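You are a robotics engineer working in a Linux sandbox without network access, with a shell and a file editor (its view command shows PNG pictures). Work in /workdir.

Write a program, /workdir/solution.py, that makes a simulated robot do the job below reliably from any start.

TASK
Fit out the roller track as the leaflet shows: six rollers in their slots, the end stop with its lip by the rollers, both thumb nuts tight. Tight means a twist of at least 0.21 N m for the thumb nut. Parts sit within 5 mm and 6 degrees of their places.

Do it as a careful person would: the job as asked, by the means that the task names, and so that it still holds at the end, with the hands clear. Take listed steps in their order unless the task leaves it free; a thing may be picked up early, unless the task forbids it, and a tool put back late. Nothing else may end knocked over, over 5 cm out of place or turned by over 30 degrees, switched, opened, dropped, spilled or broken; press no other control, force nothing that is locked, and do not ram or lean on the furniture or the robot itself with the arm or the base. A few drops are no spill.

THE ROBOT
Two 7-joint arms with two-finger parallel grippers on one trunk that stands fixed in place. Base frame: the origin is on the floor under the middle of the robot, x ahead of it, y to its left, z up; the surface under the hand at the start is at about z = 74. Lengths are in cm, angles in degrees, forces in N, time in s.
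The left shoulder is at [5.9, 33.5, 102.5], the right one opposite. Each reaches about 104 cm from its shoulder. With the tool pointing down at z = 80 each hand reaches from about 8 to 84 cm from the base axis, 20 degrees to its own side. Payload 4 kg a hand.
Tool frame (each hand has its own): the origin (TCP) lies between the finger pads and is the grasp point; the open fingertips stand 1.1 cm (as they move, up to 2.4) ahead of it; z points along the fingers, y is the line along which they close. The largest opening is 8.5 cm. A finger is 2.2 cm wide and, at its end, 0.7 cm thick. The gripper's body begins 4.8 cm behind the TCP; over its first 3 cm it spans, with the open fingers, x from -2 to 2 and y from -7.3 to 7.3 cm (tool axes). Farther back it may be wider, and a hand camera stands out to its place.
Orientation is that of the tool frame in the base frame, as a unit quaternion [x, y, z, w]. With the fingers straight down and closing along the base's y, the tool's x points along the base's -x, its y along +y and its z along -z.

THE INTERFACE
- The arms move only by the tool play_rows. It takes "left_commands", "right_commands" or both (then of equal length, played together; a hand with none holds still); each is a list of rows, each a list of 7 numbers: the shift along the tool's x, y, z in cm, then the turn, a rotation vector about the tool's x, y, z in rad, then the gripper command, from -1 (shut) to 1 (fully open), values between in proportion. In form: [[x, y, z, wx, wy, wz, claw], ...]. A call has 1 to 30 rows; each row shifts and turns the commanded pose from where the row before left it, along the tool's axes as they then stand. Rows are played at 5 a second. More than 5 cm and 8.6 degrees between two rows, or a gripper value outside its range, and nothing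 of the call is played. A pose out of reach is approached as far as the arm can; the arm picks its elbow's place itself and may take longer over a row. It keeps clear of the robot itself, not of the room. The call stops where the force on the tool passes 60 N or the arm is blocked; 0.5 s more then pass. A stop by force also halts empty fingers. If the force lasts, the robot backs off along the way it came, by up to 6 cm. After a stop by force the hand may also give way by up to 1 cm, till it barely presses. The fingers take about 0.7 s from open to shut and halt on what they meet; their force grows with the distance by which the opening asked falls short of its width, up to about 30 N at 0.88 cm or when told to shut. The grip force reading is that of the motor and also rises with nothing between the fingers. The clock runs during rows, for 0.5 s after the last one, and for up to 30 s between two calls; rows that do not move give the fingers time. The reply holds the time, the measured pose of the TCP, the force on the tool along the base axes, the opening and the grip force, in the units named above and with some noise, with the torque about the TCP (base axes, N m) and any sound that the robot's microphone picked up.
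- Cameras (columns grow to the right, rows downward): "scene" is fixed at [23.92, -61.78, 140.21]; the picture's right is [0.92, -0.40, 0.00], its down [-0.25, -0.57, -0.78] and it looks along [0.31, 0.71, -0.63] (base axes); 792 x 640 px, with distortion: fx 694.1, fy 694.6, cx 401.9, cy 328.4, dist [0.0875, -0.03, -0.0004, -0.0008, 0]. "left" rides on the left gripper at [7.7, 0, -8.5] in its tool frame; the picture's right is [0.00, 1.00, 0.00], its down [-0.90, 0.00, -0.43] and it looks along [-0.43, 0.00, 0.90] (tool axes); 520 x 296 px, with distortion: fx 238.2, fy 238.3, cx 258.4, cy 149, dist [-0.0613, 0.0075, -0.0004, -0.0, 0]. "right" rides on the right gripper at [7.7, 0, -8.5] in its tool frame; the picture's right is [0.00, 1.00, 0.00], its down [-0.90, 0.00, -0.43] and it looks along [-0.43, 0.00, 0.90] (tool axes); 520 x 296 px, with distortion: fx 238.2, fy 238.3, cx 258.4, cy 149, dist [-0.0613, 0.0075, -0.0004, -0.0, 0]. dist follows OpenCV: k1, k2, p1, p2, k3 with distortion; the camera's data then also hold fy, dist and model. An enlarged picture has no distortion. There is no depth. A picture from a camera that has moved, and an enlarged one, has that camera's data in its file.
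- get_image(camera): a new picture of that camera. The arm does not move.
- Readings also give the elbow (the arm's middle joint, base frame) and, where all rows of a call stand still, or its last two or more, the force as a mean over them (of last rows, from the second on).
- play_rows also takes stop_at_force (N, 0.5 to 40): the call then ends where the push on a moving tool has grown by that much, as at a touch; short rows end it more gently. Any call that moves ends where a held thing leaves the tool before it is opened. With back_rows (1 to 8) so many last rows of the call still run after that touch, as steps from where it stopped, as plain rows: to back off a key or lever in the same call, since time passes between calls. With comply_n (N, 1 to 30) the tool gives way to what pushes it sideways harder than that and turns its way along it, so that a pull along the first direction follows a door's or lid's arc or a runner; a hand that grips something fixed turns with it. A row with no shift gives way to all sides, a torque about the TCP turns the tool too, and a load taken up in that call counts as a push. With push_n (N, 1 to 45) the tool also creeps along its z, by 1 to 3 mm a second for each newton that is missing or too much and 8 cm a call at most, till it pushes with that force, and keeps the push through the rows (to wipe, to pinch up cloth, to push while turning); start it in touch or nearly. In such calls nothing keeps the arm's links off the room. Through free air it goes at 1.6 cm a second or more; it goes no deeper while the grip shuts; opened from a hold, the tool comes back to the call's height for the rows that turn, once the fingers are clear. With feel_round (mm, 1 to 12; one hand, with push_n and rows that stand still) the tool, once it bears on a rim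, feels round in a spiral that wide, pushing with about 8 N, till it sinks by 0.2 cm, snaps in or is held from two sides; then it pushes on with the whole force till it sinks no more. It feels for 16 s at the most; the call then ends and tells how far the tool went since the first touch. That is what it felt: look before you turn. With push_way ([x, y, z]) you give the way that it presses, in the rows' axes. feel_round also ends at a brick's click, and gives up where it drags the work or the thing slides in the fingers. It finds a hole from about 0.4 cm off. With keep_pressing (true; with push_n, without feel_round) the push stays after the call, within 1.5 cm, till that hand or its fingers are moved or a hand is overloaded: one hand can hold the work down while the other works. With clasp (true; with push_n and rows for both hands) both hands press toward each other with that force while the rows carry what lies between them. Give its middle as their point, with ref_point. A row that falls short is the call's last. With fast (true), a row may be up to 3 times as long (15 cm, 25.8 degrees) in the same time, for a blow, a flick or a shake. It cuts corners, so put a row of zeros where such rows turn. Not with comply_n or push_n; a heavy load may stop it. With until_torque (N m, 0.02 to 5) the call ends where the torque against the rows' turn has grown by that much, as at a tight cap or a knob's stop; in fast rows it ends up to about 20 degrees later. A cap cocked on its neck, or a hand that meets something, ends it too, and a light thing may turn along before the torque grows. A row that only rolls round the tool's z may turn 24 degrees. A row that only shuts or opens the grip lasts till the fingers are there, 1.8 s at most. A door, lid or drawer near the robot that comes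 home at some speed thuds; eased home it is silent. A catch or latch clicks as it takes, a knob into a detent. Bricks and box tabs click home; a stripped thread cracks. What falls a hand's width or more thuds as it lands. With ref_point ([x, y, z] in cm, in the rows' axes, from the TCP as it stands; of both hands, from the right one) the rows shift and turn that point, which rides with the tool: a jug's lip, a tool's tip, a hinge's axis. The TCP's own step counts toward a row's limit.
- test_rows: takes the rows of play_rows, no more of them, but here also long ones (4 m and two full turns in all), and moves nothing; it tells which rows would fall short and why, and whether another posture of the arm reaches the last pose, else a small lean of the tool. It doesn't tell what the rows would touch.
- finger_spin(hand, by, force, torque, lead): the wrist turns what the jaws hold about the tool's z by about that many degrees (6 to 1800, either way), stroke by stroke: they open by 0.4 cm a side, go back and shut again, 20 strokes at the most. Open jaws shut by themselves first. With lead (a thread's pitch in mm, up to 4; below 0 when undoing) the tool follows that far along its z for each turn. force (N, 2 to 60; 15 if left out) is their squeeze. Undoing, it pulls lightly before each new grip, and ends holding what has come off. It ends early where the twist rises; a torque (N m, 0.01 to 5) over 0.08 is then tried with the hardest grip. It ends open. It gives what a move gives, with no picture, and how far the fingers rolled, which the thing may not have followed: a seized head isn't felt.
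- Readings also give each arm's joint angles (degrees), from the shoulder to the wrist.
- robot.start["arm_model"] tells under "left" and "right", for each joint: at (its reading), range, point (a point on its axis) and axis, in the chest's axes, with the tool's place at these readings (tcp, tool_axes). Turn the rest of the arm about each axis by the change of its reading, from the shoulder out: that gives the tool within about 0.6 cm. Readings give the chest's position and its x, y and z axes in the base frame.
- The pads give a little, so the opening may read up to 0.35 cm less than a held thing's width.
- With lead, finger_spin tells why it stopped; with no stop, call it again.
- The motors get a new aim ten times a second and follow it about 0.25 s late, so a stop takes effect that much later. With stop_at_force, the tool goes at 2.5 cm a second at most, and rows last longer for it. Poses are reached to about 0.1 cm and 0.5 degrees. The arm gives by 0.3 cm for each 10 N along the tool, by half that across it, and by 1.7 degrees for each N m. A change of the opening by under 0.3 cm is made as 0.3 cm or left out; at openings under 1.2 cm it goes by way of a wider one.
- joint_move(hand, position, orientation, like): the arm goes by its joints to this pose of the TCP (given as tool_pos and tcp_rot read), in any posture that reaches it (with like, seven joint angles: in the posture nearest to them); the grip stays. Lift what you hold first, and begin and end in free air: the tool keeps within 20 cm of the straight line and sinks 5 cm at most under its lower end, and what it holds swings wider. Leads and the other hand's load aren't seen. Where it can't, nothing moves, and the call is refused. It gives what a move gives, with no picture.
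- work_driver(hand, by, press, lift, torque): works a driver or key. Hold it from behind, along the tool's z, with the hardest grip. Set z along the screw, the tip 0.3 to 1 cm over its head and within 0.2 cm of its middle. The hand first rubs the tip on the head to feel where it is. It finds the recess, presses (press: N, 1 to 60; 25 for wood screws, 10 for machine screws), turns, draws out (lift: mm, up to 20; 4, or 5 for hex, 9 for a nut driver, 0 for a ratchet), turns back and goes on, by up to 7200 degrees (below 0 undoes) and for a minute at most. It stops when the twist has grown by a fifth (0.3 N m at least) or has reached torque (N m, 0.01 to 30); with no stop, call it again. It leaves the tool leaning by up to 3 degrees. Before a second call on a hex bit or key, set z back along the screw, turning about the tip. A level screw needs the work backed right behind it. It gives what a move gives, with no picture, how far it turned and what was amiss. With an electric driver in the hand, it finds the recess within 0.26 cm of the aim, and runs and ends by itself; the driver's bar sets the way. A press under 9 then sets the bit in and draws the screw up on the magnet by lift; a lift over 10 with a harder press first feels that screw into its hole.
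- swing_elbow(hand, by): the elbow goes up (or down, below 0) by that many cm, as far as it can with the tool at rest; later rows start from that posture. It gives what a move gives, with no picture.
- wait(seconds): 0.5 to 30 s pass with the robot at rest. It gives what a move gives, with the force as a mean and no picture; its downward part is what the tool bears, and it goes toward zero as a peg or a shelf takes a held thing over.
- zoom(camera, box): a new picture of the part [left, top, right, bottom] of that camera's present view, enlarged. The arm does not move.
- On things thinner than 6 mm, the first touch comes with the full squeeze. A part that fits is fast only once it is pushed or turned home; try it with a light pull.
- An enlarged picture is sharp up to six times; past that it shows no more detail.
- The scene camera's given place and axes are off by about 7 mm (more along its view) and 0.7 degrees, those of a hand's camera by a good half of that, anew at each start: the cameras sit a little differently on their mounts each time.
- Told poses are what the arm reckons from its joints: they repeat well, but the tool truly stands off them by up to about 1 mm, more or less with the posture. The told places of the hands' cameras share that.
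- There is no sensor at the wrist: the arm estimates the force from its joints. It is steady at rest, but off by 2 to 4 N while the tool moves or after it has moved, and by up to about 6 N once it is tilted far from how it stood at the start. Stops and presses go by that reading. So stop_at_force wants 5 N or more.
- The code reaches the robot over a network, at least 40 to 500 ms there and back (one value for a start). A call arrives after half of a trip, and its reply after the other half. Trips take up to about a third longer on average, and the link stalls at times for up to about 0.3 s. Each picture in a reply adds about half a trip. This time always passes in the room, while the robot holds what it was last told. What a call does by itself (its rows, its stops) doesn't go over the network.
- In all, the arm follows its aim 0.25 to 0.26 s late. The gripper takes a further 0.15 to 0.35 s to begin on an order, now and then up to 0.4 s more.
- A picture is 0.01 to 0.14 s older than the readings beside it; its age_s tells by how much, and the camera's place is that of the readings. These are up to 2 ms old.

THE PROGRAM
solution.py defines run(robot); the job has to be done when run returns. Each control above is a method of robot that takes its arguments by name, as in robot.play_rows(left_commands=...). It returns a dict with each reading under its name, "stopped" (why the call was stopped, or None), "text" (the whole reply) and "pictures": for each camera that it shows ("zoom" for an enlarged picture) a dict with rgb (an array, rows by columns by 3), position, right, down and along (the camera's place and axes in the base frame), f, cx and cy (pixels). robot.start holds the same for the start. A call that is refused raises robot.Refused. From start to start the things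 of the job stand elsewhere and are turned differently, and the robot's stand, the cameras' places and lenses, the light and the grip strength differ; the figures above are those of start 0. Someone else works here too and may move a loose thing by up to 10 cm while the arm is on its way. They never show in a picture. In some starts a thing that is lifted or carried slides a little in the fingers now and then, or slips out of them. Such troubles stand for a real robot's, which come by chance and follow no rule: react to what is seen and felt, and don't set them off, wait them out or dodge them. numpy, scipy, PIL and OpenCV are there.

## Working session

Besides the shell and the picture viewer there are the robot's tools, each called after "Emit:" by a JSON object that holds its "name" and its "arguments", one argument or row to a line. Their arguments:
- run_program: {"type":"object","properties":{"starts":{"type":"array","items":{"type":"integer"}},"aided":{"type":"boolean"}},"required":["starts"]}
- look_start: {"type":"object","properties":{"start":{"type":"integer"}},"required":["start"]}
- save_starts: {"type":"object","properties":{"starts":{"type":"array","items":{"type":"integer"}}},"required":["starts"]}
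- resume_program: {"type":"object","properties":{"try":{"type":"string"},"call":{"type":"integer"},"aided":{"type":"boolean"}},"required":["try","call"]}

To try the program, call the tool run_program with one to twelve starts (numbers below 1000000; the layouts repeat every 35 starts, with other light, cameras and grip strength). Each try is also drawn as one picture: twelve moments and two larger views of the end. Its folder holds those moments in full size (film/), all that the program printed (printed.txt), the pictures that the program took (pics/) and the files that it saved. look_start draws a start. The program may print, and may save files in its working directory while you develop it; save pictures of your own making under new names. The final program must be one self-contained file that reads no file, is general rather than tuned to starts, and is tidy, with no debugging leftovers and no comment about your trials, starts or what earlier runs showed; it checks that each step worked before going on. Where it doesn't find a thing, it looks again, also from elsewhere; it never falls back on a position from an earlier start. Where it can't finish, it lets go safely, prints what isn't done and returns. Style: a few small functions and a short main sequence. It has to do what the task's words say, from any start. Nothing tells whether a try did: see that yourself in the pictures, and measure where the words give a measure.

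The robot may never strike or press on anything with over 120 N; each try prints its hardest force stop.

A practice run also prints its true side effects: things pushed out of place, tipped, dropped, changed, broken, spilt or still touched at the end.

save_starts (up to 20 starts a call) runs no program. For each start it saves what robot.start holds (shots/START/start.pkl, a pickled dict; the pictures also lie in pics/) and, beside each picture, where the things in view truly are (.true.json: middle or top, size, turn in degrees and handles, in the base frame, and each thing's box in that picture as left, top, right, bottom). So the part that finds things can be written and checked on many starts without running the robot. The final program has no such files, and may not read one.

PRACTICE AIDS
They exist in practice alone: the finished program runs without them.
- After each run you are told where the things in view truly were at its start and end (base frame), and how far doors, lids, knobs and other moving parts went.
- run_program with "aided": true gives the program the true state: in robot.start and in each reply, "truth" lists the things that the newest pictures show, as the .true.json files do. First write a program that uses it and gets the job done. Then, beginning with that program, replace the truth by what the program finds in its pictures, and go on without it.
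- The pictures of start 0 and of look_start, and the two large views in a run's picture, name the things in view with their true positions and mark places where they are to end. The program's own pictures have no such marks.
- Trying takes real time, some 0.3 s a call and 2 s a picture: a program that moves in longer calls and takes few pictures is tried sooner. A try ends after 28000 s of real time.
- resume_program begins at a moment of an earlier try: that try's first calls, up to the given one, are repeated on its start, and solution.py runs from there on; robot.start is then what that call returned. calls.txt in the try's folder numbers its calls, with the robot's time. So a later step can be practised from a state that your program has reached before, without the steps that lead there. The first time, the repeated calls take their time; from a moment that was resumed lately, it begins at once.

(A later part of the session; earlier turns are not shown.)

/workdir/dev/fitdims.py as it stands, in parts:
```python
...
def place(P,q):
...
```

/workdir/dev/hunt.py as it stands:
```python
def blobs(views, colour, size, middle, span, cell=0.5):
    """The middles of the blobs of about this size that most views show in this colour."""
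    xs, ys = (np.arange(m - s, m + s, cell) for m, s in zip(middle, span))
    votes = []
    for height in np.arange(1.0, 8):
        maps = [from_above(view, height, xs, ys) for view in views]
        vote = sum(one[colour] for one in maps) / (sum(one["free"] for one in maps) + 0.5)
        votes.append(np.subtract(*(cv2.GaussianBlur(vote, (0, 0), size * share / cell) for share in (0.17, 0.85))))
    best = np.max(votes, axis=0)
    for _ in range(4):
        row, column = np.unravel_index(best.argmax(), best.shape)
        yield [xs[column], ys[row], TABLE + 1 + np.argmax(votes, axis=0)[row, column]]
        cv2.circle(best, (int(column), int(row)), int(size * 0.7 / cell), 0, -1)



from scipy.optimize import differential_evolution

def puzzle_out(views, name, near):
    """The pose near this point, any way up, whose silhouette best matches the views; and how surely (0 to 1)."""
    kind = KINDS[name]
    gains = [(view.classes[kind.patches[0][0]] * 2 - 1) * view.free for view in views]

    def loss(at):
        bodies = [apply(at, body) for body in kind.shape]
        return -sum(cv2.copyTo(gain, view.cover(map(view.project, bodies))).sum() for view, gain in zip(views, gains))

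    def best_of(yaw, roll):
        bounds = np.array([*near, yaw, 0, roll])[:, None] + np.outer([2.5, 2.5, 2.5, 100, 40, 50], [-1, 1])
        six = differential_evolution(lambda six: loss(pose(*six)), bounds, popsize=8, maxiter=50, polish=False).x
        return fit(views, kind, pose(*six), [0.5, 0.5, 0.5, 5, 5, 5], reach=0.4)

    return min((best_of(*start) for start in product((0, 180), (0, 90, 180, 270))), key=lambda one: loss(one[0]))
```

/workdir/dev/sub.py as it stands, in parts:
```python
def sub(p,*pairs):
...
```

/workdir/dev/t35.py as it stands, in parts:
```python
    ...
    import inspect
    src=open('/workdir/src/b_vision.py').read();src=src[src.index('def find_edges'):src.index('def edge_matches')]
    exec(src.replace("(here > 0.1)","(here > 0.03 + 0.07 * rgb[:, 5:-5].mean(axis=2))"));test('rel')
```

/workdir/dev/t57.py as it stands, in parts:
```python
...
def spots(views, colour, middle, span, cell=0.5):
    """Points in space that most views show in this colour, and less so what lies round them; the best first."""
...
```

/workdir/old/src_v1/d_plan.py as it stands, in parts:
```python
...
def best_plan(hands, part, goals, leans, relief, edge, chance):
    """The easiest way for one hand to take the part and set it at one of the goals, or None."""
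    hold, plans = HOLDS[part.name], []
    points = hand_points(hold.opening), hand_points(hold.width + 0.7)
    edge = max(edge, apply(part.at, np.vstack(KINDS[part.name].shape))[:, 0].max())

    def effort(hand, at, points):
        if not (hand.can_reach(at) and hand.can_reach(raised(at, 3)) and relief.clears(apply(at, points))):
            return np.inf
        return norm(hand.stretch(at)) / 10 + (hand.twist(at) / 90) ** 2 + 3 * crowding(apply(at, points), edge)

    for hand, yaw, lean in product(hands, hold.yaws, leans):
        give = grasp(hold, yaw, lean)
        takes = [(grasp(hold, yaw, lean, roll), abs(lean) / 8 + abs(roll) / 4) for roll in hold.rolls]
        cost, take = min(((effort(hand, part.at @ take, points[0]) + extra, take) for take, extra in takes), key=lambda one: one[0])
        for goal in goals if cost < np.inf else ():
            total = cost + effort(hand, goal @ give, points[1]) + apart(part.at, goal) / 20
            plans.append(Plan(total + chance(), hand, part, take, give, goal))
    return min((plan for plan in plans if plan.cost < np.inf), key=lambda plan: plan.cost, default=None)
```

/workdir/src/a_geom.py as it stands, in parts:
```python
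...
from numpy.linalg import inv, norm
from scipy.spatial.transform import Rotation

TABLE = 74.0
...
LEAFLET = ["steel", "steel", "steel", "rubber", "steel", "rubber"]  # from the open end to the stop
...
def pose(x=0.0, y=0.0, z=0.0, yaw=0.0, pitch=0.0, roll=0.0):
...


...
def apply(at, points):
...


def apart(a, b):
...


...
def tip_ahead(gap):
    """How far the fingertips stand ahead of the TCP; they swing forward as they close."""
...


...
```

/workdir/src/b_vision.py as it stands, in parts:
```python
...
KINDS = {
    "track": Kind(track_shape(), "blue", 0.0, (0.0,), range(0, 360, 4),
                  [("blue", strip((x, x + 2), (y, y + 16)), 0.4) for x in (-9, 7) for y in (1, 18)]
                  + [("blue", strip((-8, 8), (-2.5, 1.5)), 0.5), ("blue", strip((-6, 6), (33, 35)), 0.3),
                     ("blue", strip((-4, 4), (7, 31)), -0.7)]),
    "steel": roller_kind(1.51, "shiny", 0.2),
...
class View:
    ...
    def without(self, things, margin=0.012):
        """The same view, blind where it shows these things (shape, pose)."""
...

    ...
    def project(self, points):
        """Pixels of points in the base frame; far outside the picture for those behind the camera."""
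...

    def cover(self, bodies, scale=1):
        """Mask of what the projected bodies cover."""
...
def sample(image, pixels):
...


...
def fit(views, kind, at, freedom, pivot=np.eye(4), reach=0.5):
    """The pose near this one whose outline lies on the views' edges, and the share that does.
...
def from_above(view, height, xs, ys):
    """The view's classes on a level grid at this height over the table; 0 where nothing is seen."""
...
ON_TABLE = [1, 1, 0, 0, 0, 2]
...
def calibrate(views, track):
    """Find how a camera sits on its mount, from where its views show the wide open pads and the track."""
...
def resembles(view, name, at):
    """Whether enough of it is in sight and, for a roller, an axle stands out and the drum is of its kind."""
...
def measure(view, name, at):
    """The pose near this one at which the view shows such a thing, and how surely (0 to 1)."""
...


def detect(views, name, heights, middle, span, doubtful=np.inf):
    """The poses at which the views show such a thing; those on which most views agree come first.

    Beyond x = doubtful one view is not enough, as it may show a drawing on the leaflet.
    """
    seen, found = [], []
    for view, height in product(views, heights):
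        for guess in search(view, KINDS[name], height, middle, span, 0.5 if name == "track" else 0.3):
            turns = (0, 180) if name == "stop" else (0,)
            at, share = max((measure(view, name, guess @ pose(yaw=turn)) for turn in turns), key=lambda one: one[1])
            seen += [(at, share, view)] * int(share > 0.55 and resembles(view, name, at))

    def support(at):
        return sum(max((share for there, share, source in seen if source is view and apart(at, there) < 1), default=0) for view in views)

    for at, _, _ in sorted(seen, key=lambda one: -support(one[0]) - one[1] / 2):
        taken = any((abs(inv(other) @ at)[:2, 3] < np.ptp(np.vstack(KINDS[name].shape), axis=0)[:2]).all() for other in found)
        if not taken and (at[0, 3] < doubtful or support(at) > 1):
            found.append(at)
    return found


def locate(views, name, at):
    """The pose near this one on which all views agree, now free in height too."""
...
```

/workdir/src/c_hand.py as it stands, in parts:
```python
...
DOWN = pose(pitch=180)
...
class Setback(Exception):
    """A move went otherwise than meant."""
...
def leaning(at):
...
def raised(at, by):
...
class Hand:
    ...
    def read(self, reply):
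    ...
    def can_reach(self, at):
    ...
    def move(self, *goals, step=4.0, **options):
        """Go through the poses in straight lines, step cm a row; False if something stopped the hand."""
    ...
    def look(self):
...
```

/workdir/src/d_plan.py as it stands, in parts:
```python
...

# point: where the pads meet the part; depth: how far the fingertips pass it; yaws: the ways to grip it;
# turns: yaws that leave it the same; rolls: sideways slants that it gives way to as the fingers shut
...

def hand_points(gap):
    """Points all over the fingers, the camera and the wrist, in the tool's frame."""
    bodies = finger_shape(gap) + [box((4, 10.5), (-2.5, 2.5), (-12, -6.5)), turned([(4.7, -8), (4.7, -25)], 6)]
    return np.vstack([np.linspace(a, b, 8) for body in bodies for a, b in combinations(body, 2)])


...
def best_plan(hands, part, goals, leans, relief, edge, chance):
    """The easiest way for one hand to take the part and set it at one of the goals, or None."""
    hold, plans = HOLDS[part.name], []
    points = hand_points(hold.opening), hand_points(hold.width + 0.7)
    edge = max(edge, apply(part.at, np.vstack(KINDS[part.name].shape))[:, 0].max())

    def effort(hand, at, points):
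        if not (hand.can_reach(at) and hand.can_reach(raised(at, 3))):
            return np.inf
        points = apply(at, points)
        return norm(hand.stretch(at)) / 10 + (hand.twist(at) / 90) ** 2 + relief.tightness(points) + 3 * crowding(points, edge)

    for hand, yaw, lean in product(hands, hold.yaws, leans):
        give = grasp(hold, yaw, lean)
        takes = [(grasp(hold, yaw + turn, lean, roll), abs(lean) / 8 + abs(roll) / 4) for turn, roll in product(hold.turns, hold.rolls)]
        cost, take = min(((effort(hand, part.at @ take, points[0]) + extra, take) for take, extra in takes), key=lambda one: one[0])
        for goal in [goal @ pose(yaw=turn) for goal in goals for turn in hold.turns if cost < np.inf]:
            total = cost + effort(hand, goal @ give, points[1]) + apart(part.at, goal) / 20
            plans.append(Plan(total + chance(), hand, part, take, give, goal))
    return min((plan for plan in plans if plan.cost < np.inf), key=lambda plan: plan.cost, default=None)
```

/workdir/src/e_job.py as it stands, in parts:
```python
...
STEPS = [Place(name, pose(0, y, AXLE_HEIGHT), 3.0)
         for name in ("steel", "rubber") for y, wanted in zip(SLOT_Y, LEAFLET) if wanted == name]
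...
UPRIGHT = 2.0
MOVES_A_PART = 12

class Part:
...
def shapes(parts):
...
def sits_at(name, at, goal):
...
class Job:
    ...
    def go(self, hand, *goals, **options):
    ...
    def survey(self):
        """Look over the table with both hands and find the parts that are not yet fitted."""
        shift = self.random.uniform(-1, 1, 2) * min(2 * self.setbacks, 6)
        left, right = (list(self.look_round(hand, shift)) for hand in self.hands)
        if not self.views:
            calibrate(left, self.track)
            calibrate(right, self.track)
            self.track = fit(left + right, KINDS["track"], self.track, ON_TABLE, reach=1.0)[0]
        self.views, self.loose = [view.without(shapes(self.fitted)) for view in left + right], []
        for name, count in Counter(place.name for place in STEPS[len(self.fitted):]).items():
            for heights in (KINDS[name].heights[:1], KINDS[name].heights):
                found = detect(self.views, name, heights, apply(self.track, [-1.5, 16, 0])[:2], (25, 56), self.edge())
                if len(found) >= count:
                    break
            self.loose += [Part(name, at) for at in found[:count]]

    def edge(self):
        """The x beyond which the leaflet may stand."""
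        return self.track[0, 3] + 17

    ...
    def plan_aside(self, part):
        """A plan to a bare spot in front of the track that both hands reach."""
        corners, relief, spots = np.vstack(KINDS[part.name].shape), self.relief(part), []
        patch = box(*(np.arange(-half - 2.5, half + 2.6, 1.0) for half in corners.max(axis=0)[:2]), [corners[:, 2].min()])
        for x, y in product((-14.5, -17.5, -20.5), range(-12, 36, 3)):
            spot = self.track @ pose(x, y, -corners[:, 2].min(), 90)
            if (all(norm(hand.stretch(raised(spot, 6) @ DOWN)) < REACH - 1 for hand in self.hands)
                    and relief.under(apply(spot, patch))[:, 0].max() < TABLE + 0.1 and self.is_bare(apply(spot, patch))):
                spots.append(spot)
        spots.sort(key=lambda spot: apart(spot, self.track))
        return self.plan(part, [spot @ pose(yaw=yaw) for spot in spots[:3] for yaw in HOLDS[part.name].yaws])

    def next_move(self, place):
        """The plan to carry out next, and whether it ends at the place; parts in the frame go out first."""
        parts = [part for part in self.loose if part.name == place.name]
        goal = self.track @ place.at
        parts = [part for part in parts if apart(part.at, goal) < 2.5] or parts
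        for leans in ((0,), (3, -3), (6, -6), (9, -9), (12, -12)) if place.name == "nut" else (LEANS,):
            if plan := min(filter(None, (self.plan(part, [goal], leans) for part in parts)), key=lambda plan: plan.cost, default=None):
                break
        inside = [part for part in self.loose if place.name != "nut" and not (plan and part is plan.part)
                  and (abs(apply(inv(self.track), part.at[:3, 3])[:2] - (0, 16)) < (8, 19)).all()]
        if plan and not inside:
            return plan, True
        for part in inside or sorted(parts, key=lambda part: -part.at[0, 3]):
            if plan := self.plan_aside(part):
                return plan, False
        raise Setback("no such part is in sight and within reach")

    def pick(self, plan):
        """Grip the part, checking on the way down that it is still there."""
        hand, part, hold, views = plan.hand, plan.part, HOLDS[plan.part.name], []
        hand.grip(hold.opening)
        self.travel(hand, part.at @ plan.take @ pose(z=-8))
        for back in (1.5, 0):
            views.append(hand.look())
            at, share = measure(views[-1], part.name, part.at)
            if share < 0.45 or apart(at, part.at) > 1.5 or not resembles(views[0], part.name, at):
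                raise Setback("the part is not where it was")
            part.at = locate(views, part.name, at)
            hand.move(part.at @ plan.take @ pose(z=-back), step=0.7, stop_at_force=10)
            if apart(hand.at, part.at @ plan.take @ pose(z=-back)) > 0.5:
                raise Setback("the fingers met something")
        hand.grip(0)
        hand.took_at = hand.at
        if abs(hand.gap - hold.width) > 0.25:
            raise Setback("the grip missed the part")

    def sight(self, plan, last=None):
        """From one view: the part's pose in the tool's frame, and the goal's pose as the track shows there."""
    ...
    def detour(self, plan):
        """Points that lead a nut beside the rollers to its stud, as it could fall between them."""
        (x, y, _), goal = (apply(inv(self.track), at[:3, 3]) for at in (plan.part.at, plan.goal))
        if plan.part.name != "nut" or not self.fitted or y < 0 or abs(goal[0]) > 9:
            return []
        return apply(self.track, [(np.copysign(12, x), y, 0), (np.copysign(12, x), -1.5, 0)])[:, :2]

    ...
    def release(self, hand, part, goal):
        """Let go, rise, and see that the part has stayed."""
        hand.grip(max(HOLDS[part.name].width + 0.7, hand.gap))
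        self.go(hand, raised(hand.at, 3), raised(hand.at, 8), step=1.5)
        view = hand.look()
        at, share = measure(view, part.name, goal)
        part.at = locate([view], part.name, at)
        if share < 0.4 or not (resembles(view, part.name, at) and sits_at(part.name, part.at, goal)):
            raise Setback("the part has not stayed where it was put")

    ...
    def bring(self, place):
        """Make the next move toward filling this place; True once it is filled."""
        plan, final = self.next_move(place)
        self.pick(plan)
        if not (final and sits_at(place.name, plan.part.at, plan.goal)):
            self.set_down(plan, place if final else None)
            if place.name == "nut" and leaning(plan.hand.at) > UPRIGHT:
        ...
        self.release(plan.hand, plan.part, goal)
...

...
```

```bash
cd /workdir; cat dev/sub.py; mkdir -p dev/v1 && cp src/*.py dev/v1/; cat > /tmp/ed.py <<'E'
exec(open('/workdir/dev/sub.py').read())
A,B,C,D,J=('/workdir/src/'+n for n in ('a_geom.py','b_vision.py','c_hand.py','d_plan.py','e_job.py'))
def rep(f,old,new):
    s=open(f).read(); assert s.count(old)==1,(f,old,s.count(old)); open(f,'w').write(s.replace(old,new))
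rep(A,"from scipy.spatial","from scipy.optimize import differential_evolution\nfrom scipy.spatial")
rep(B,'''def detect(views, name, heights, middle, span, doubtful=np.inf):
    """The poses at which the views show such a thing; those on which most views agree come first.
''','''def detect(views, name, heights, middle, span, doubtful=np.inf, known=()):
    """The poses at which the views show such a thing; the known ones, then those on which most views agree.
''')
rep(B,"    seen, found = [], []\n","    seen, found, size = [], list(known), np.maximum(np.ptp(np.vstack(KINDS[name].shape), axis=0), [0, 0, 7])\n")
rep(B,"any((abs(inv(other) @ at)[:2, 3] < np.ptp(np.vstack(KINDS[name].shape), axis=0)[:2]).all() for other in found)","any((abs(inv(other) @ at)[:3, 3] < size).all() for other in found)")
open(B,'a').write('''

def blobs(views, colour, size, middle, span, cell=0.5):
    """The middles of the blobs of about this size that most views show in this colour."""
    xs, ys = (np.arange(m - s, m + s, cell) for m, s in zip(middle, span))
    votes = []
    for height in range(1, 8):
        maps = [from_above(view, height, xs, ys) for view in views]
        vote = sum(one[colour] for one in maps) / (sum(one["free"] for one in maps) + 0.5)
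        votes.append(np.subtract(*(cv2.GaussianBlur(vote, (0, 0), size * share / cell) for share in (0.17, 0.85))))
    best = np.max(votes, axis=0)
    for _ in range(int(20 / size) + 1):
        row, column = np.unravel_index(best.argmax(), best.shape)
        yield np.array([xs[column], ys[row], TABLE + 1 + np.argmax(votes, axis=0)[row, column]])
        cv2.circle(best, (int(column), int(row)), int(size * 0.7 / cell), 0, -1)


def match_silhouette(views, kind, colour, near):
    """The pose near this point, any way up, that best covers the colour in the views; and how surely (0 to 1)."""
    gains = [(view.classes[colour] * 2 - 1) * view.free for view in views]

    def loss(at):
        bodies = [apply(at, body) for body in kind.shape]
        return -sum(cv2.copyTo(gain, view.cover(map(view.project, bodies))).sum() for view, gain in zip(views, gains))

    def best_round(yaw, roll):
        bounds = np.array([*near, yaw, 0, roll])[:, None] + np.outer([2.5, 2.5, 2.5, 100, 40, 50], [-1, 1])
        six = differential_evolution(lambda six: loss(pose(*six)), bounds, popsize=8, maxiter=50, polish=False).x
        return fit(views, kind, pose(*six), [0.5, 0.5, 0.5, 5, 5, 5], reach=0.4)

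    return min((best_round(*start) for start in product((0, 180), (0, 90, 180, 270))), key=lambda one: loss(one[0]))


def right_way_up(name, at):
    """The same pose, but a flat lying nut is levelled, and upside down if its knob is down on the table."""
    if name != "nut" or abs(at[2, 2]) < 0.9:
        return at
    knob = apply(at, [0, 0, 0.2])
    return pose(*knob, roll=180 * (knob[2] < TABLE + 0.8)) @ pose(z=-0.2)


def find_fallen(views, name, middle, span, doubtful):
    """The poses, any way up, at which several views show such a thing. Beyond x = doubtful it has to lie low."""
    kind, colour = KINDS[name], KINDS[name].patches[0][0]
    for near in blobs(views, colour, np.ptp(np.vstack(kind.shape), axis=0).max(), middle, span):
        seeing = [view for view in views if sample(view.free, view.project(near)[None, None]).any()]
        if len(seeing) > 1 and (near[0] < doubtful or near[2] < TABLE + 3.5):
            at, share = match_silhouette(seeing, kind, colour, near)
            if share > 0.55:
                yield right_way_up(name, at)
''')
s=open(D).read(); i=s.index('# point: where'); k=s.index('def hand_points')
s=s[:i]+'''# frames: where the pads may meet the part, with z against their way in; the later ones serve if it has fallen over;
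# depth: how far the fingertips pass that; turns: yaws that leave the part the same;
# rolls: sideways slants that it gives way to as the fingers shut;
# slants: ways to set it aside, best first: level; so that it tips onto its foot; half righted; as it lies
Hold = namedtuple("Hold", "frames depth width opening turns rolls slants")
STOP_FRAMES = [pose(0, 1.8, 3.3), pose(0, -0.8, 0.2, roll=90), pose(6.2, 1.7, 0.2, roll=-90), pose(-6.2, 1.7, 0.2, roll=-90)]
NUT_FRAMES = [pose(z=0.25), pose(z=0.25, pitch=90), pose(z=0.25, pitch=-90), pose(x=-0.4, roll=180)]
HOLDS = {"steel": Hold([pose()], 0.75, 3.0, 4.1, (0, 180), range(-18, 19, 6), [pose()]),
         "rubber": Hold([pose()], 0.75, 3.1, 4.2, (0, 180), range(-18, 19, 6), [pose()]),
         "stop": Hold([frame @ pose(yaw=yaw) for frame in STOP_FRAMES for yaw in (0, 180)], 1.6, 0.4, 2.8, (0,),
                      range(-40, 41, 8), [pose(roll=roll) for roll in (0, -45, 50, -90, 128)]),
         "nut": Hold(NUT_FRAMES, 0.5, 2.9, 4.5, range(0, 360, 15), (0,),
                     [pose(pitch=pitch) for pitch in (0, 20, -20, 35, -35, 100, -100, 180)])}
LEANS, STEEP_LEANS = (0, 4, -4, 8, -8, 12, -12, 16, -16, 24, -24, 32, -32), (40, -40, 48, -48)
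Plan = namedtuple("Plan", "cost hand part take give goal")


def grasp(hold, frame, lean, roll=0):
    """The tool's pose in the part's frame; lean is about the line along which the fingers close."""
    pads = frame @ pose(z=0.9 * abs(np.sin(np.radians(lean)))) @ DOWN @ pose(roll=roll) @ pose(pitch=lean)
    return pads @ pose(z=hold.depth - tip_ahead(hold.width) - hold.width / 2 * abs(np.sin(np.radians(roll))))


'''+s[k:]
open(D,'w').write(s)
rep(D,"        if not (hand.can_reach(at) and hand.can_reach(raised(at, 3))):","        if leaning(at) > 50 or not (hand.can_reach(at) and hand.can_reach(raised(at, 3))):")
rep(D,'''    for hand, yaw, lean in product(hands, hold.yaws, leans):
        give = grasp(hold, yaw, lean)
        takes = [(grasp(hold, yaw + turn, lean, roll), abs(lean) / 8 + abs(roll) / 4) for turn, roll in product(hold.turns, hold.rolls)]
''','''    for hand, frame, lean in product(hands, hold.frames, leans):
        give = grasp(hold, frame, lean)
        takes = [(pose(yaw=turn) @ grasp(hold, frame, lean, roll), abs(lean) / 8 + abs(roll) / 4)
                 for turn, roll in product(hold.turns, hold.rolls)]
''')
rep(D,"        for goal in [goal @ pose(yaw=turn) for goal in goals for turn in hold.turns if cost < np.inf]:","        for goal in goals if cost < np.inf else ():")
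rep(J,"MOVES_A_PART = 12","MOVES_A_PART = 20")
s=open(J).read(); i=s.index("        if not self.views:\n"); k=s.index("    def edge(self)")
s=s[:i]+'''        first = not self.views
        if first:
            calibrate(left, self.track)
            calibrate(right, self.track)
            self.track = fit(left + right, KINDS["track"], self.track, ON_TABLE, reach=1.0)[0]
        self.views, self.loose = [view.without(shapes(self.fitted)) for view in left + right], []
        area = apply(self.track, [-4, 16, 0])[:2], (28, 56), self.edge()
        for name, count in Counter(place.name for place in STEPS[len(self.fitted):]).items():
            fallen = [] if first or name in LEAFLET else find_fallen(left + right, name, *area)
            fallen = [at for at in fallen if all(apart(at, part.at) > 1.5 for part in self.fitted if part.name == name)]
            for heights in (KINDS[name].heights[:1], KINDS[name].heights):
                found = detect(self.views, name, heights, *area, fallen)
                if len(found) >= count:
                    break
            self.loose += [Part(name, at) for at in found[:count]]

'''+s[k:]
i=s.index("        spots.sort(key"); k=s.index("    def pick(self")
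s=s[:i]+'''        spots.sort(key=lambda spot: apart(spot, self.track))
        for slant in HOLDS[part.name].slants:
            rest = raised(slant, -apply(slant, corners)[:, 2].min() + corners[:, 2].min())
            goals = [spot @ pose(yaw=yaw) @ rest for spot in spots[:3] for yaw in {*HOLDS[part.name].turns, 180}]
            if plan := self.plan(part, goals, LEANS + STEEP_LEANS):
                return plan
        return None

    def plan_fitting(self, place):
        """The easiest plan that fills the place; a nut is gripped as upright as can be."""
        goal, parts = self.track @ place.at, [part for part in self.loose if part.name == place.name]
        goals = [goal @ pose(yaw=turn) for turn in HOLDS[place.name].turns]
        parts = [part for part in parts if apart(part.at, goal) < 2.5] or parts
        for leans in ((0,), (3, -3), (6, -6), (9, -9), (12, -12)) if place.name == "nut" else (LEANS,):
            if plans := [plan for part in parts if (plan := self.plan(part, goals, leans))]:
                return min(plans, key=lambda plan: plan.cost)
        return None

    def must_go_aside(self, part, place, plan):
        """True of a part in the frame, and of a nut off the table, as there is no telling which way up it lies."""
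        if place.name == "nut":
            return part.at[2, 2] > 0.9 and part.at[2, 3] > TABLE + 1 and not sits_at("nut", part.at, self.track @ place.at)
        return not (plan and part is plan.part) and (abs(apply(inv(self.track), part.at[:3, 3])[:2] - (0, 16)) < (8, 19)).all()

    def next_move(self, place):
        """The plan to carry out next, and whether it ends at the place."""
        plan = self.plan_fitting(place)
        astray = [part for part in self.loose if self.must_go_aside(part, place, plan)]
        if plan and not astray:
            return plan, True
        for part in astray or sorted((part for part in self.loose if part.name == place.name), key=lambda part: -part.at[0, 3]):
            if plan := self.plan_aside(part):
                return plan, False
        raise Setback("no such part is in sight and within reach")

'''+s[k:]
open(J,'w').write(s)
rep(J,'''"""Grip the part, checking on the way down that it is still there."""''','''"""Grip the part, checking on the way down that it is still there; False if it lies the other way up."""''')
rep(J,'''            part.at = locate(views, part.name, at)
            hand.move(''','''            part.at = locate(views, part.name, at)
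            if len(views) > 1 and right_way_up(part.name, part.at)[2, 2] * part.at[2, 2] < 0:
                part.at = right_way_up(part.name, part.at)
                return False
            hand.move(''')
rep(J,'''            raise Setback("the grip missed the part")
''','''            raise Setback("the grip missed the part")
        return True
''')
rep(J,'''        if plan.part.name != "nut" or not self.fitted or y < 0 or abs(goal[0]) > 9:
''','''        if plan.part.name != "nut" or not self.fitted or y < 0:
''')
rep(J,'''        (x, y, _), goal = (apply(inv(self.track), at[:3, 3]) for at in (plan.part.at, plan.goal))
''','''        x, y, _ = apply(inv(self.track), plan.part.at[:3, 3])
''')
rep(J,'beside the rollers to its stud, as','round the rollers, as')
rep(J,'''        self.go(hand, raised(hand.at, 3), raised(hand.at, 8), step=1.5)
        view = hand.look()
        at, share = measure(view, part.name, goal)
        part.at = locate([view], part.name, at)
        if share < 0.4 or not (resembles(view, part.name, at) and sits_at(part.name, part.at, goal)):
''','''        self.go(hand, hand.at @ pose(z=-3), raised(hand.at @ pose(z=-3), 5), step=1.5)
        if goal[2, 2] < 0.99:
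            self.loose = []  # set down aslant, it tips over and is looked for anew
            return
        view = hand.look()
        part.at, share = measure(view, part.name, goal)
        if share < 0.4 or not (resembles(view, part.name, part.at) and sits_at(part.name, locate([view], part.name, part.at), goal)):
''')
rep(J,'''        self.pick(plan)
''','''        if not self.pick(plan):
            return False
''')
E
python3 /tmp/ed.py; cat dev/t42.py
```

```text
def sub(p,*pairs):
    s=open('/workdir/'+p).read()
    for a,b in pairs:
        assert a in s,a
        s=s.replace(a,b)
    open('/workdir/'+p,'w').write(s)
def between(p,a,b,new):
    s=open('/workdir/'+p).read();i=s.index(a);j=s.index(b,i) if b else len(s)
    open('/workdir/'+p,'w').write(s[:i]+new+s[j:])
# offline plan of the whole job on all layouts
exec(open('/workdir/dev/t40.py').read().split("if __name__")[0])
fr=json.load(open('/workdir/dev/frames.json'))
def layout(s):
    P=[]
    for t in truth(s):
        k=NAMES.get(t['name'])
        if k: P.append(Part(k,pose(*np.subtract(t['centre'],[0,0,2.5 if k=='stop' else 0]),t['yaw']+(90 if k=='stop' else -90))))
    f=fr[str(s)] if isinstance(fr,dict) else fr[s]
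    return pose(round(f[0]/5)*5,round((f[1]+8.8)/5)*5-8.8,74),P
def play(j,steps):
    out=[]
    j.is_bare=lambda p:True
    for place in steps:
        for k in range(4):
            if not any(p.name==place.name for p in j.loose): out.append(f'?{place.name}'); j.fitted.append(Part(place.name,j.track@place.at)); break
            try: plan,final=j.next_move(place)
            except Setback as e: out.append(f'FAIL {place.name}'); return out
            u=unpack(plan.goal@plan.give);t=unpack(plan.part.at@plan.take)
            out.append(f"{plan.part.name[:3] if final else plan.part.name[:3].upper()}{plan.hand.side[0]}{norm(t[4:]):.0f}/{norm(u[4:]):.0f}"+''.join(f'!{w}{c}' for w,c in(('t',j.relief(plan.part).tightness(apply(plan.part.at@plan.take,hand_points(HOLDS[plan.part.name].opening)))),('g',j.relief(plan.part).tightness(apply(plan.goal@plan.give,hand_points(HOLDS[plan.part.name].width+.7))))) if c))
            plan.part.at=plan.goal
            if final: j.loose.remove(plan.part);j.fitted.append(plan.part);break
        else: out.append('LOOP');return out
    return out
if __name__=='__main__':
  for s in map(int,sys.argv[1:]) if sys.argv[1:] else range(35):
    T,P=layout(s);j=mk(T,0);j.loose=P;t=time.time()
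    print(s,T[:2,3],*play(j,STEPS),f'{time.time()-t:.0f}s',flush=True)
```

```bash
cd /workdir; cat dev/t40.py | head -20; (python3 dev/t42.py $(seq 0 17) > /tmp/o1 & python3 dev/t42.py $(seq 18 34) > /tmp/o2; wait); cat /tmp/o1 /tmp/o2 | sed -E 's/(ste|rub)[lr]0\/0 //g' | cut -c1-170
```

```text
exec(open('/workdir/dev/lib.py').read())
class R: start=pickle.load(open('/workdir/shots/0/start.pkl','rb')); Refused=Exception
def mk(track,nfit):
    j=Job(R); j.track=track
    j.fitted=[Part(p.name, raised(j.track @ p.at, -.7 * (p.name == 'nut'))) for p in STEPS[:nfit]]
    return j
if __name__=='__main__':
    j=mk(pose(60,-8.8,74),8)
    hold=HOLDS['nut']
    part=Part('nut',pose(72,-19.1,74.8)); j.loose=[part]
    rel=j.relief(part)
    for lean in (0,3,6,9,12,15,-12):
        g=grasp(hold,0,lean)
        for nm,at,gap in(('take',part.at,hold.opening),('give',j.track@STEPS[8].at,hold.width+.7),('give7',j.track@STEPS[7].at,hold.width+.7)):
            o=[]
            for yaw in range(0,360,45):
                P=apply(at@pose(yaw=yaw)@g,hand_points(gap)); o.append((P[:,2]-rel.under(P)).min())
            print(lean,nm,np.array(o))
0 [60.  -8.8] NUTl0/0 stel0/0!g0.5 ster0/0!g0.5 rubl0/0!g0.5 rubr0/0!g0.5 stol0/0 nutr0/0 nutr0/0 5s
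1 [60.  -8.8] stel0/0!g0.5 ster0/0!g0.5 rubl0/0!g0.5 rubr0/0!g0.5 stol0/0 nutr6/6 nutr9/9 3s
2 [60.  -8.8] stel0/0!g0.5 ster0/0!g0.5 rubl0/0!g0.5 rubr0/0!g0.5 stol0/0 nutr6/6 nutl9/9 3s
3 [60.  -8.8] stel0/0!g0.5 ster0/0!g0.5 rubl0/0!g0.5 rubr0/0!g0.5 stol0/0 nutl9/9 nutr12/12 3s
4 [60.  -8.8] stel0/0!g0.5 ster0/0!g0.5 rubl0/0!g0.5 rubr0/0!g0.5 stol4/4 nutr0/0 nutr9/9 3s
5 [65.  -8.8] NUTl0/0 NUTr8/8!t0.5 stel0/0!g0.5 ster12/12!g0.5 rubl0/0!g0.5 rubr0/0!g0.5 stol9/4 nutr3/3 nutr0/0 6s
6 [60.   1.2] stel0/0!g0.5 stel0/0!g0.5 rubl0/0!g0.5 rubr0/0!g0.5 stol0/0 nutr0/0 nutl3/3 3s
7 [ 60.  -18.8] stel0/0!g0.5 ster0/0!g0.5 rubr0/0!g0.5 rubl0/0!g0.5 stor16/0 nutr0/0 nutr0/0!t1.5 2s
8 [60.  -8.8] stel0/0!t0.5 stel0/0!g0.5 ster0/0!g0.5 rubl0/0!g0.5 rubr12/12!g0.5 stol0/0 nutr3/3!t1.5 nutr9/9 3s
9 [60.  -8.8] NUTr0/0 stel0/0!g0.5 ster0/0!g0.5 rubl0/0!g0.5 rubr0/0!g0.5 stol0/0 nutr0/0 nutr9/9 6s
10 [60.  -8.8] STOl12/12!t1.5 NUTl32/32!t0.5 stel0/0!g0.5 ster0/0!g0.5 rubl0/0!g0.5 rubr0/0!g0.5 stol4/4!t1.5 nutr0/0 nutr3/3!t1.5 6s
11 [ 65.  -13.8] stel0/0!g0.5 ster4/4!g0.5 rubr0/0!g0.5 rubl4/4!g0.5 stor33/32 nutr0/0 NUTr24/24 nutr0/0 4s
12 [ 60.  -13.8] NUTr0/0 stel0/0!g0.5 ster0/0!g0.5 rubl0/0!g0.5 rubr0/0!g0.5 stol0/0 nutr0/0 nutr9/9 5s
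13 [ 65.  -18.8] NUTr0/0 stel0/0!g0.5 ster0/0!g0.5 rubr0/0!g0.5 rubl8/8!g0.5 stor22/16 nutr0/0 nutr9/9 5s
14 [ 65.  -13.8] NUTr0/0 stel0/0!g0.5 ster4/4!g0.5 rubl0/0!g0.5 rubr0/0!g0.5 stol12/12 nutr0/0 nutr9/9 6s
15 [60.  -3.8] stel0/0!g0.5 stel0/0!g0.5 rubl0/0!g0.5 rubr0/0!g0.5 stol0/0 nutl3/3 nutl6/6 4s
16 [60.  -8.8] NUTl0/0 stel0/0!g0.5 ster0/0!g0.5 rubl0/0!g0.5 rubr0/0!g0.5 stol0/0 nutr0/0 nutr9/9 5s
17 [60.  -8.8] NUTr0/0 stel0/0!g0.5 ster0/0!g0.5 rubl0/0!g0.5 rubr0/0!g0.5 stol8/8 nutr0/0 nutr0/0 5s
18 [60.   1.2] NUTl0/0 stel0/0!g0.5 stel0/0!g0.5 rubl0/0!g0.5 rubl0/0!g0.5 stol0/0 nutl0/0 nutl6/6 5s
19 [ 60.  -13.8] STOl8/0!t0.5 stel0/0!g0.5 ster0/0!g0.5 rubr0/0!g0.5 rubl0/0!g0.5 stol0/0 nutr3/3 nutl9/9 4s
20 [ 65.  -18.8] NUTr0/0 stel0/0!g0.5 ster0/0!g0.5 rubr4/4!g0.5 rubl8/8!g0.5 STOl16/16 stor0/0 nutr0/0 NUTr16/16 nutr0/0 8s
21 [ 60.  -18.8] NUTr0/0 stel0/0!g0.5 ster0/0!g0.5 rubr0/0!g0.5 rubl0/0!g0.5 stor24/24 nutr0/0 nutr0/0 6s
22 [60.  -3.8] NUTl0/0 stel0/0!g0.5 ster12/12!g0.5 rubl0/0!g0.5 rubr0/0!g0.5 stol0/0 nutr0/0 nutl3/3!t1.5 7s
23 [ 65.  -13.8] stel0/0!g0.5 ster4/4!g0.5 rubl0/0!g0.5 rubr27/24!t1.5!g0.5 STOl8/8 stor0/0 nutr3/3 NUTr24/24 nutr0/0 4s
24 [70.  -8.8] NUTl0/0 NUTl0/0 stel0/0!g0.5 ster24/24!g0.5 ster8/8 rubl0/0!g0.5 rubr4/4!g0.5 stol20/12!t1.5 nutr9/9 nutr0/0 8s
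25 [ 60.  -13.8] stel0/0!g0.5 ster0/0!g0.5 rubl0/0!g0.5 rubr0/0!g0.5 stol0/0 nutr0/0 nutr3/3!t0.5 3s
26 [60.  -8.8] NUTl0/0 stel0/0!g0.5 ster0/0!g0.5 rubr0/0!g0.5 rubl0/0!g0.5 stol0/0 nutr0/0 nutr3/3!t1.5 4s
27 [60.  -3.8] NUTl0/0 NUTl0/0 stel0/0!g0.5 stel8/8!g0.5 rubl0/0!g0.5 rubr0/0!g0.5 stol4/4 nutr0/0 nutr0/0 8s
28 [ 65.  -13.8] NUTr0/0 stel0/0!g0.5 ster4/4!g0.5 rubl0/0!g0.5 rubr0/0!g0.5 stol14/12!t0.5 nutr0/0 NUTr24/24 nutr0/0 5s
29 [60.  -8.8] stel0/0!g0.5 ster0/0!g0.5 rubl0/0!g0.5 rubr0/0!g0.5 stol8/8 nutr0/0 nutr9/9 3s
30 [60.  -8.8] NUTl0/0 stel0/0!g0.5 ster0/0!g0.5 rubl0/0!g0.5 rubr0/0!g0.5 stol0/0 nutr0/0 nutr6/6 6s
31 [ 65.  -13.8] NUTr4/4 stel0/0!g0.5 ster4/4!g0.5 rubr0/0!g0.5 rubl4/4!g0.5 stor33/32 nutr0/0 nutr0/0 6s
32 [60.  -8.8] stel0/0!g0.5 ster0/0!g0.5 rubr0/0!g0.5 rubl0/0!g0.5 stol0/0 nutr0/0 nutr12/12 3s
33 [60.  -8.8] NUTl0/0 stel0/0!g0.5 ster0/0!g0.5 rubl0/0!g0.5 rubr0/0!g0.5 stol0/0 nutr0/0 nutr6/6 4s
34 [60.  -8.8] STOl0/0 stel0/0!g0.5 ster0/0!g0.5 rubl0/0!g0.5 rubr0/0!g0.5 stor0/0 nutr0/0 nutr6/6 5s
```

```bash
cd /workdir; ls; ls dev src; wc -l src/*.py
```

```text
__pycache__
dev
old
pics
runs
shots
solution.py
src
start0
dev:
_r.py
a.png
b.png
base.py
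build.sh
chaos.py
clean_v1.py
e1.py
e2.py
e3.py
e4.py
e_drop1.py
fit2.py
fitdims.py
frames.json
hunt.py
layouts.py
leaf.py
lg.sh
lib.py
m0.png
m1.png
m2.png
mo.py
mont.py
o00.png
o01.png
o02.png
o03.png
o04.png
o05.png
o06.png
o07.png
o08.png
o09.png
o1.txt
o10.png
o11.png
o12.png
o13.png
o14.png
o15.png
o16.png
o17.png
o18.png
o19.png
o2.txt
o20.png
o21.png
o22.png
o23.png
o24.png
o25.png
o26.png
o27.png
o28.png
o29.png
o30.png
o31.png
o32.png
o33.png
o34.png
o35.png
o36.png
o37.png
rect.py
resume.py
st.py
sub.py
t.txt
t1.py
t10.pkl
t10.py
t11.py
t12.pkl
t12.py
t2.pkl
t2.py
t20.py
t21.py
t22.py
t23.py
t24.py
t25.py
t26.py
t27.py
t28.py
t29.py
t3.py
t30.py
t31.py
t32.py
t33.py
t34.py
t35.py
t36.py
t37.py
t4.py
t40.py
t41.py
t42.py
t43.py
t44.py
t45.py
t46.py
t47.py
t48.py
t49.py
t5.py
t50.py
t51.py
t52.py
t53.py
t54.py
t55.py
t56.py
t57.py
t58.py
t59.py
t6.py
t60.py
t7.py
t8.py
t9.py
tail.py
tri.py
v00.png
v01.png
v02.png
v03.png
v04.png
v05.png
v06.png
v07.png
v08.png
v09.png
v1
v1.py
v10.png
v11.png
v12.png
v13.png
v14.png
v15.png
v16.png
v17.png
v18.png
v19.png
v20.png
v21.png
v22.png
v23.png
v24.png
v25.png
v26.png
v27.png
v28.png
v29.png
v30.png
v31.png
v32.png
v33.png
v34.png
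v35.png
v36.png
v37.png
x_-0.3.npy
x_0.3.npy
x_cam.npy
x_tool.npy

src:
a_geom.py
b_vision.py
c_hand.py
d_plan.py
e_job.py
  105 src/a_geom.py
  382 src/b_vision.py
  113 src/c_hand.py
   85 src/d_plan.py
  303 src/e_job.py
  988 total
```

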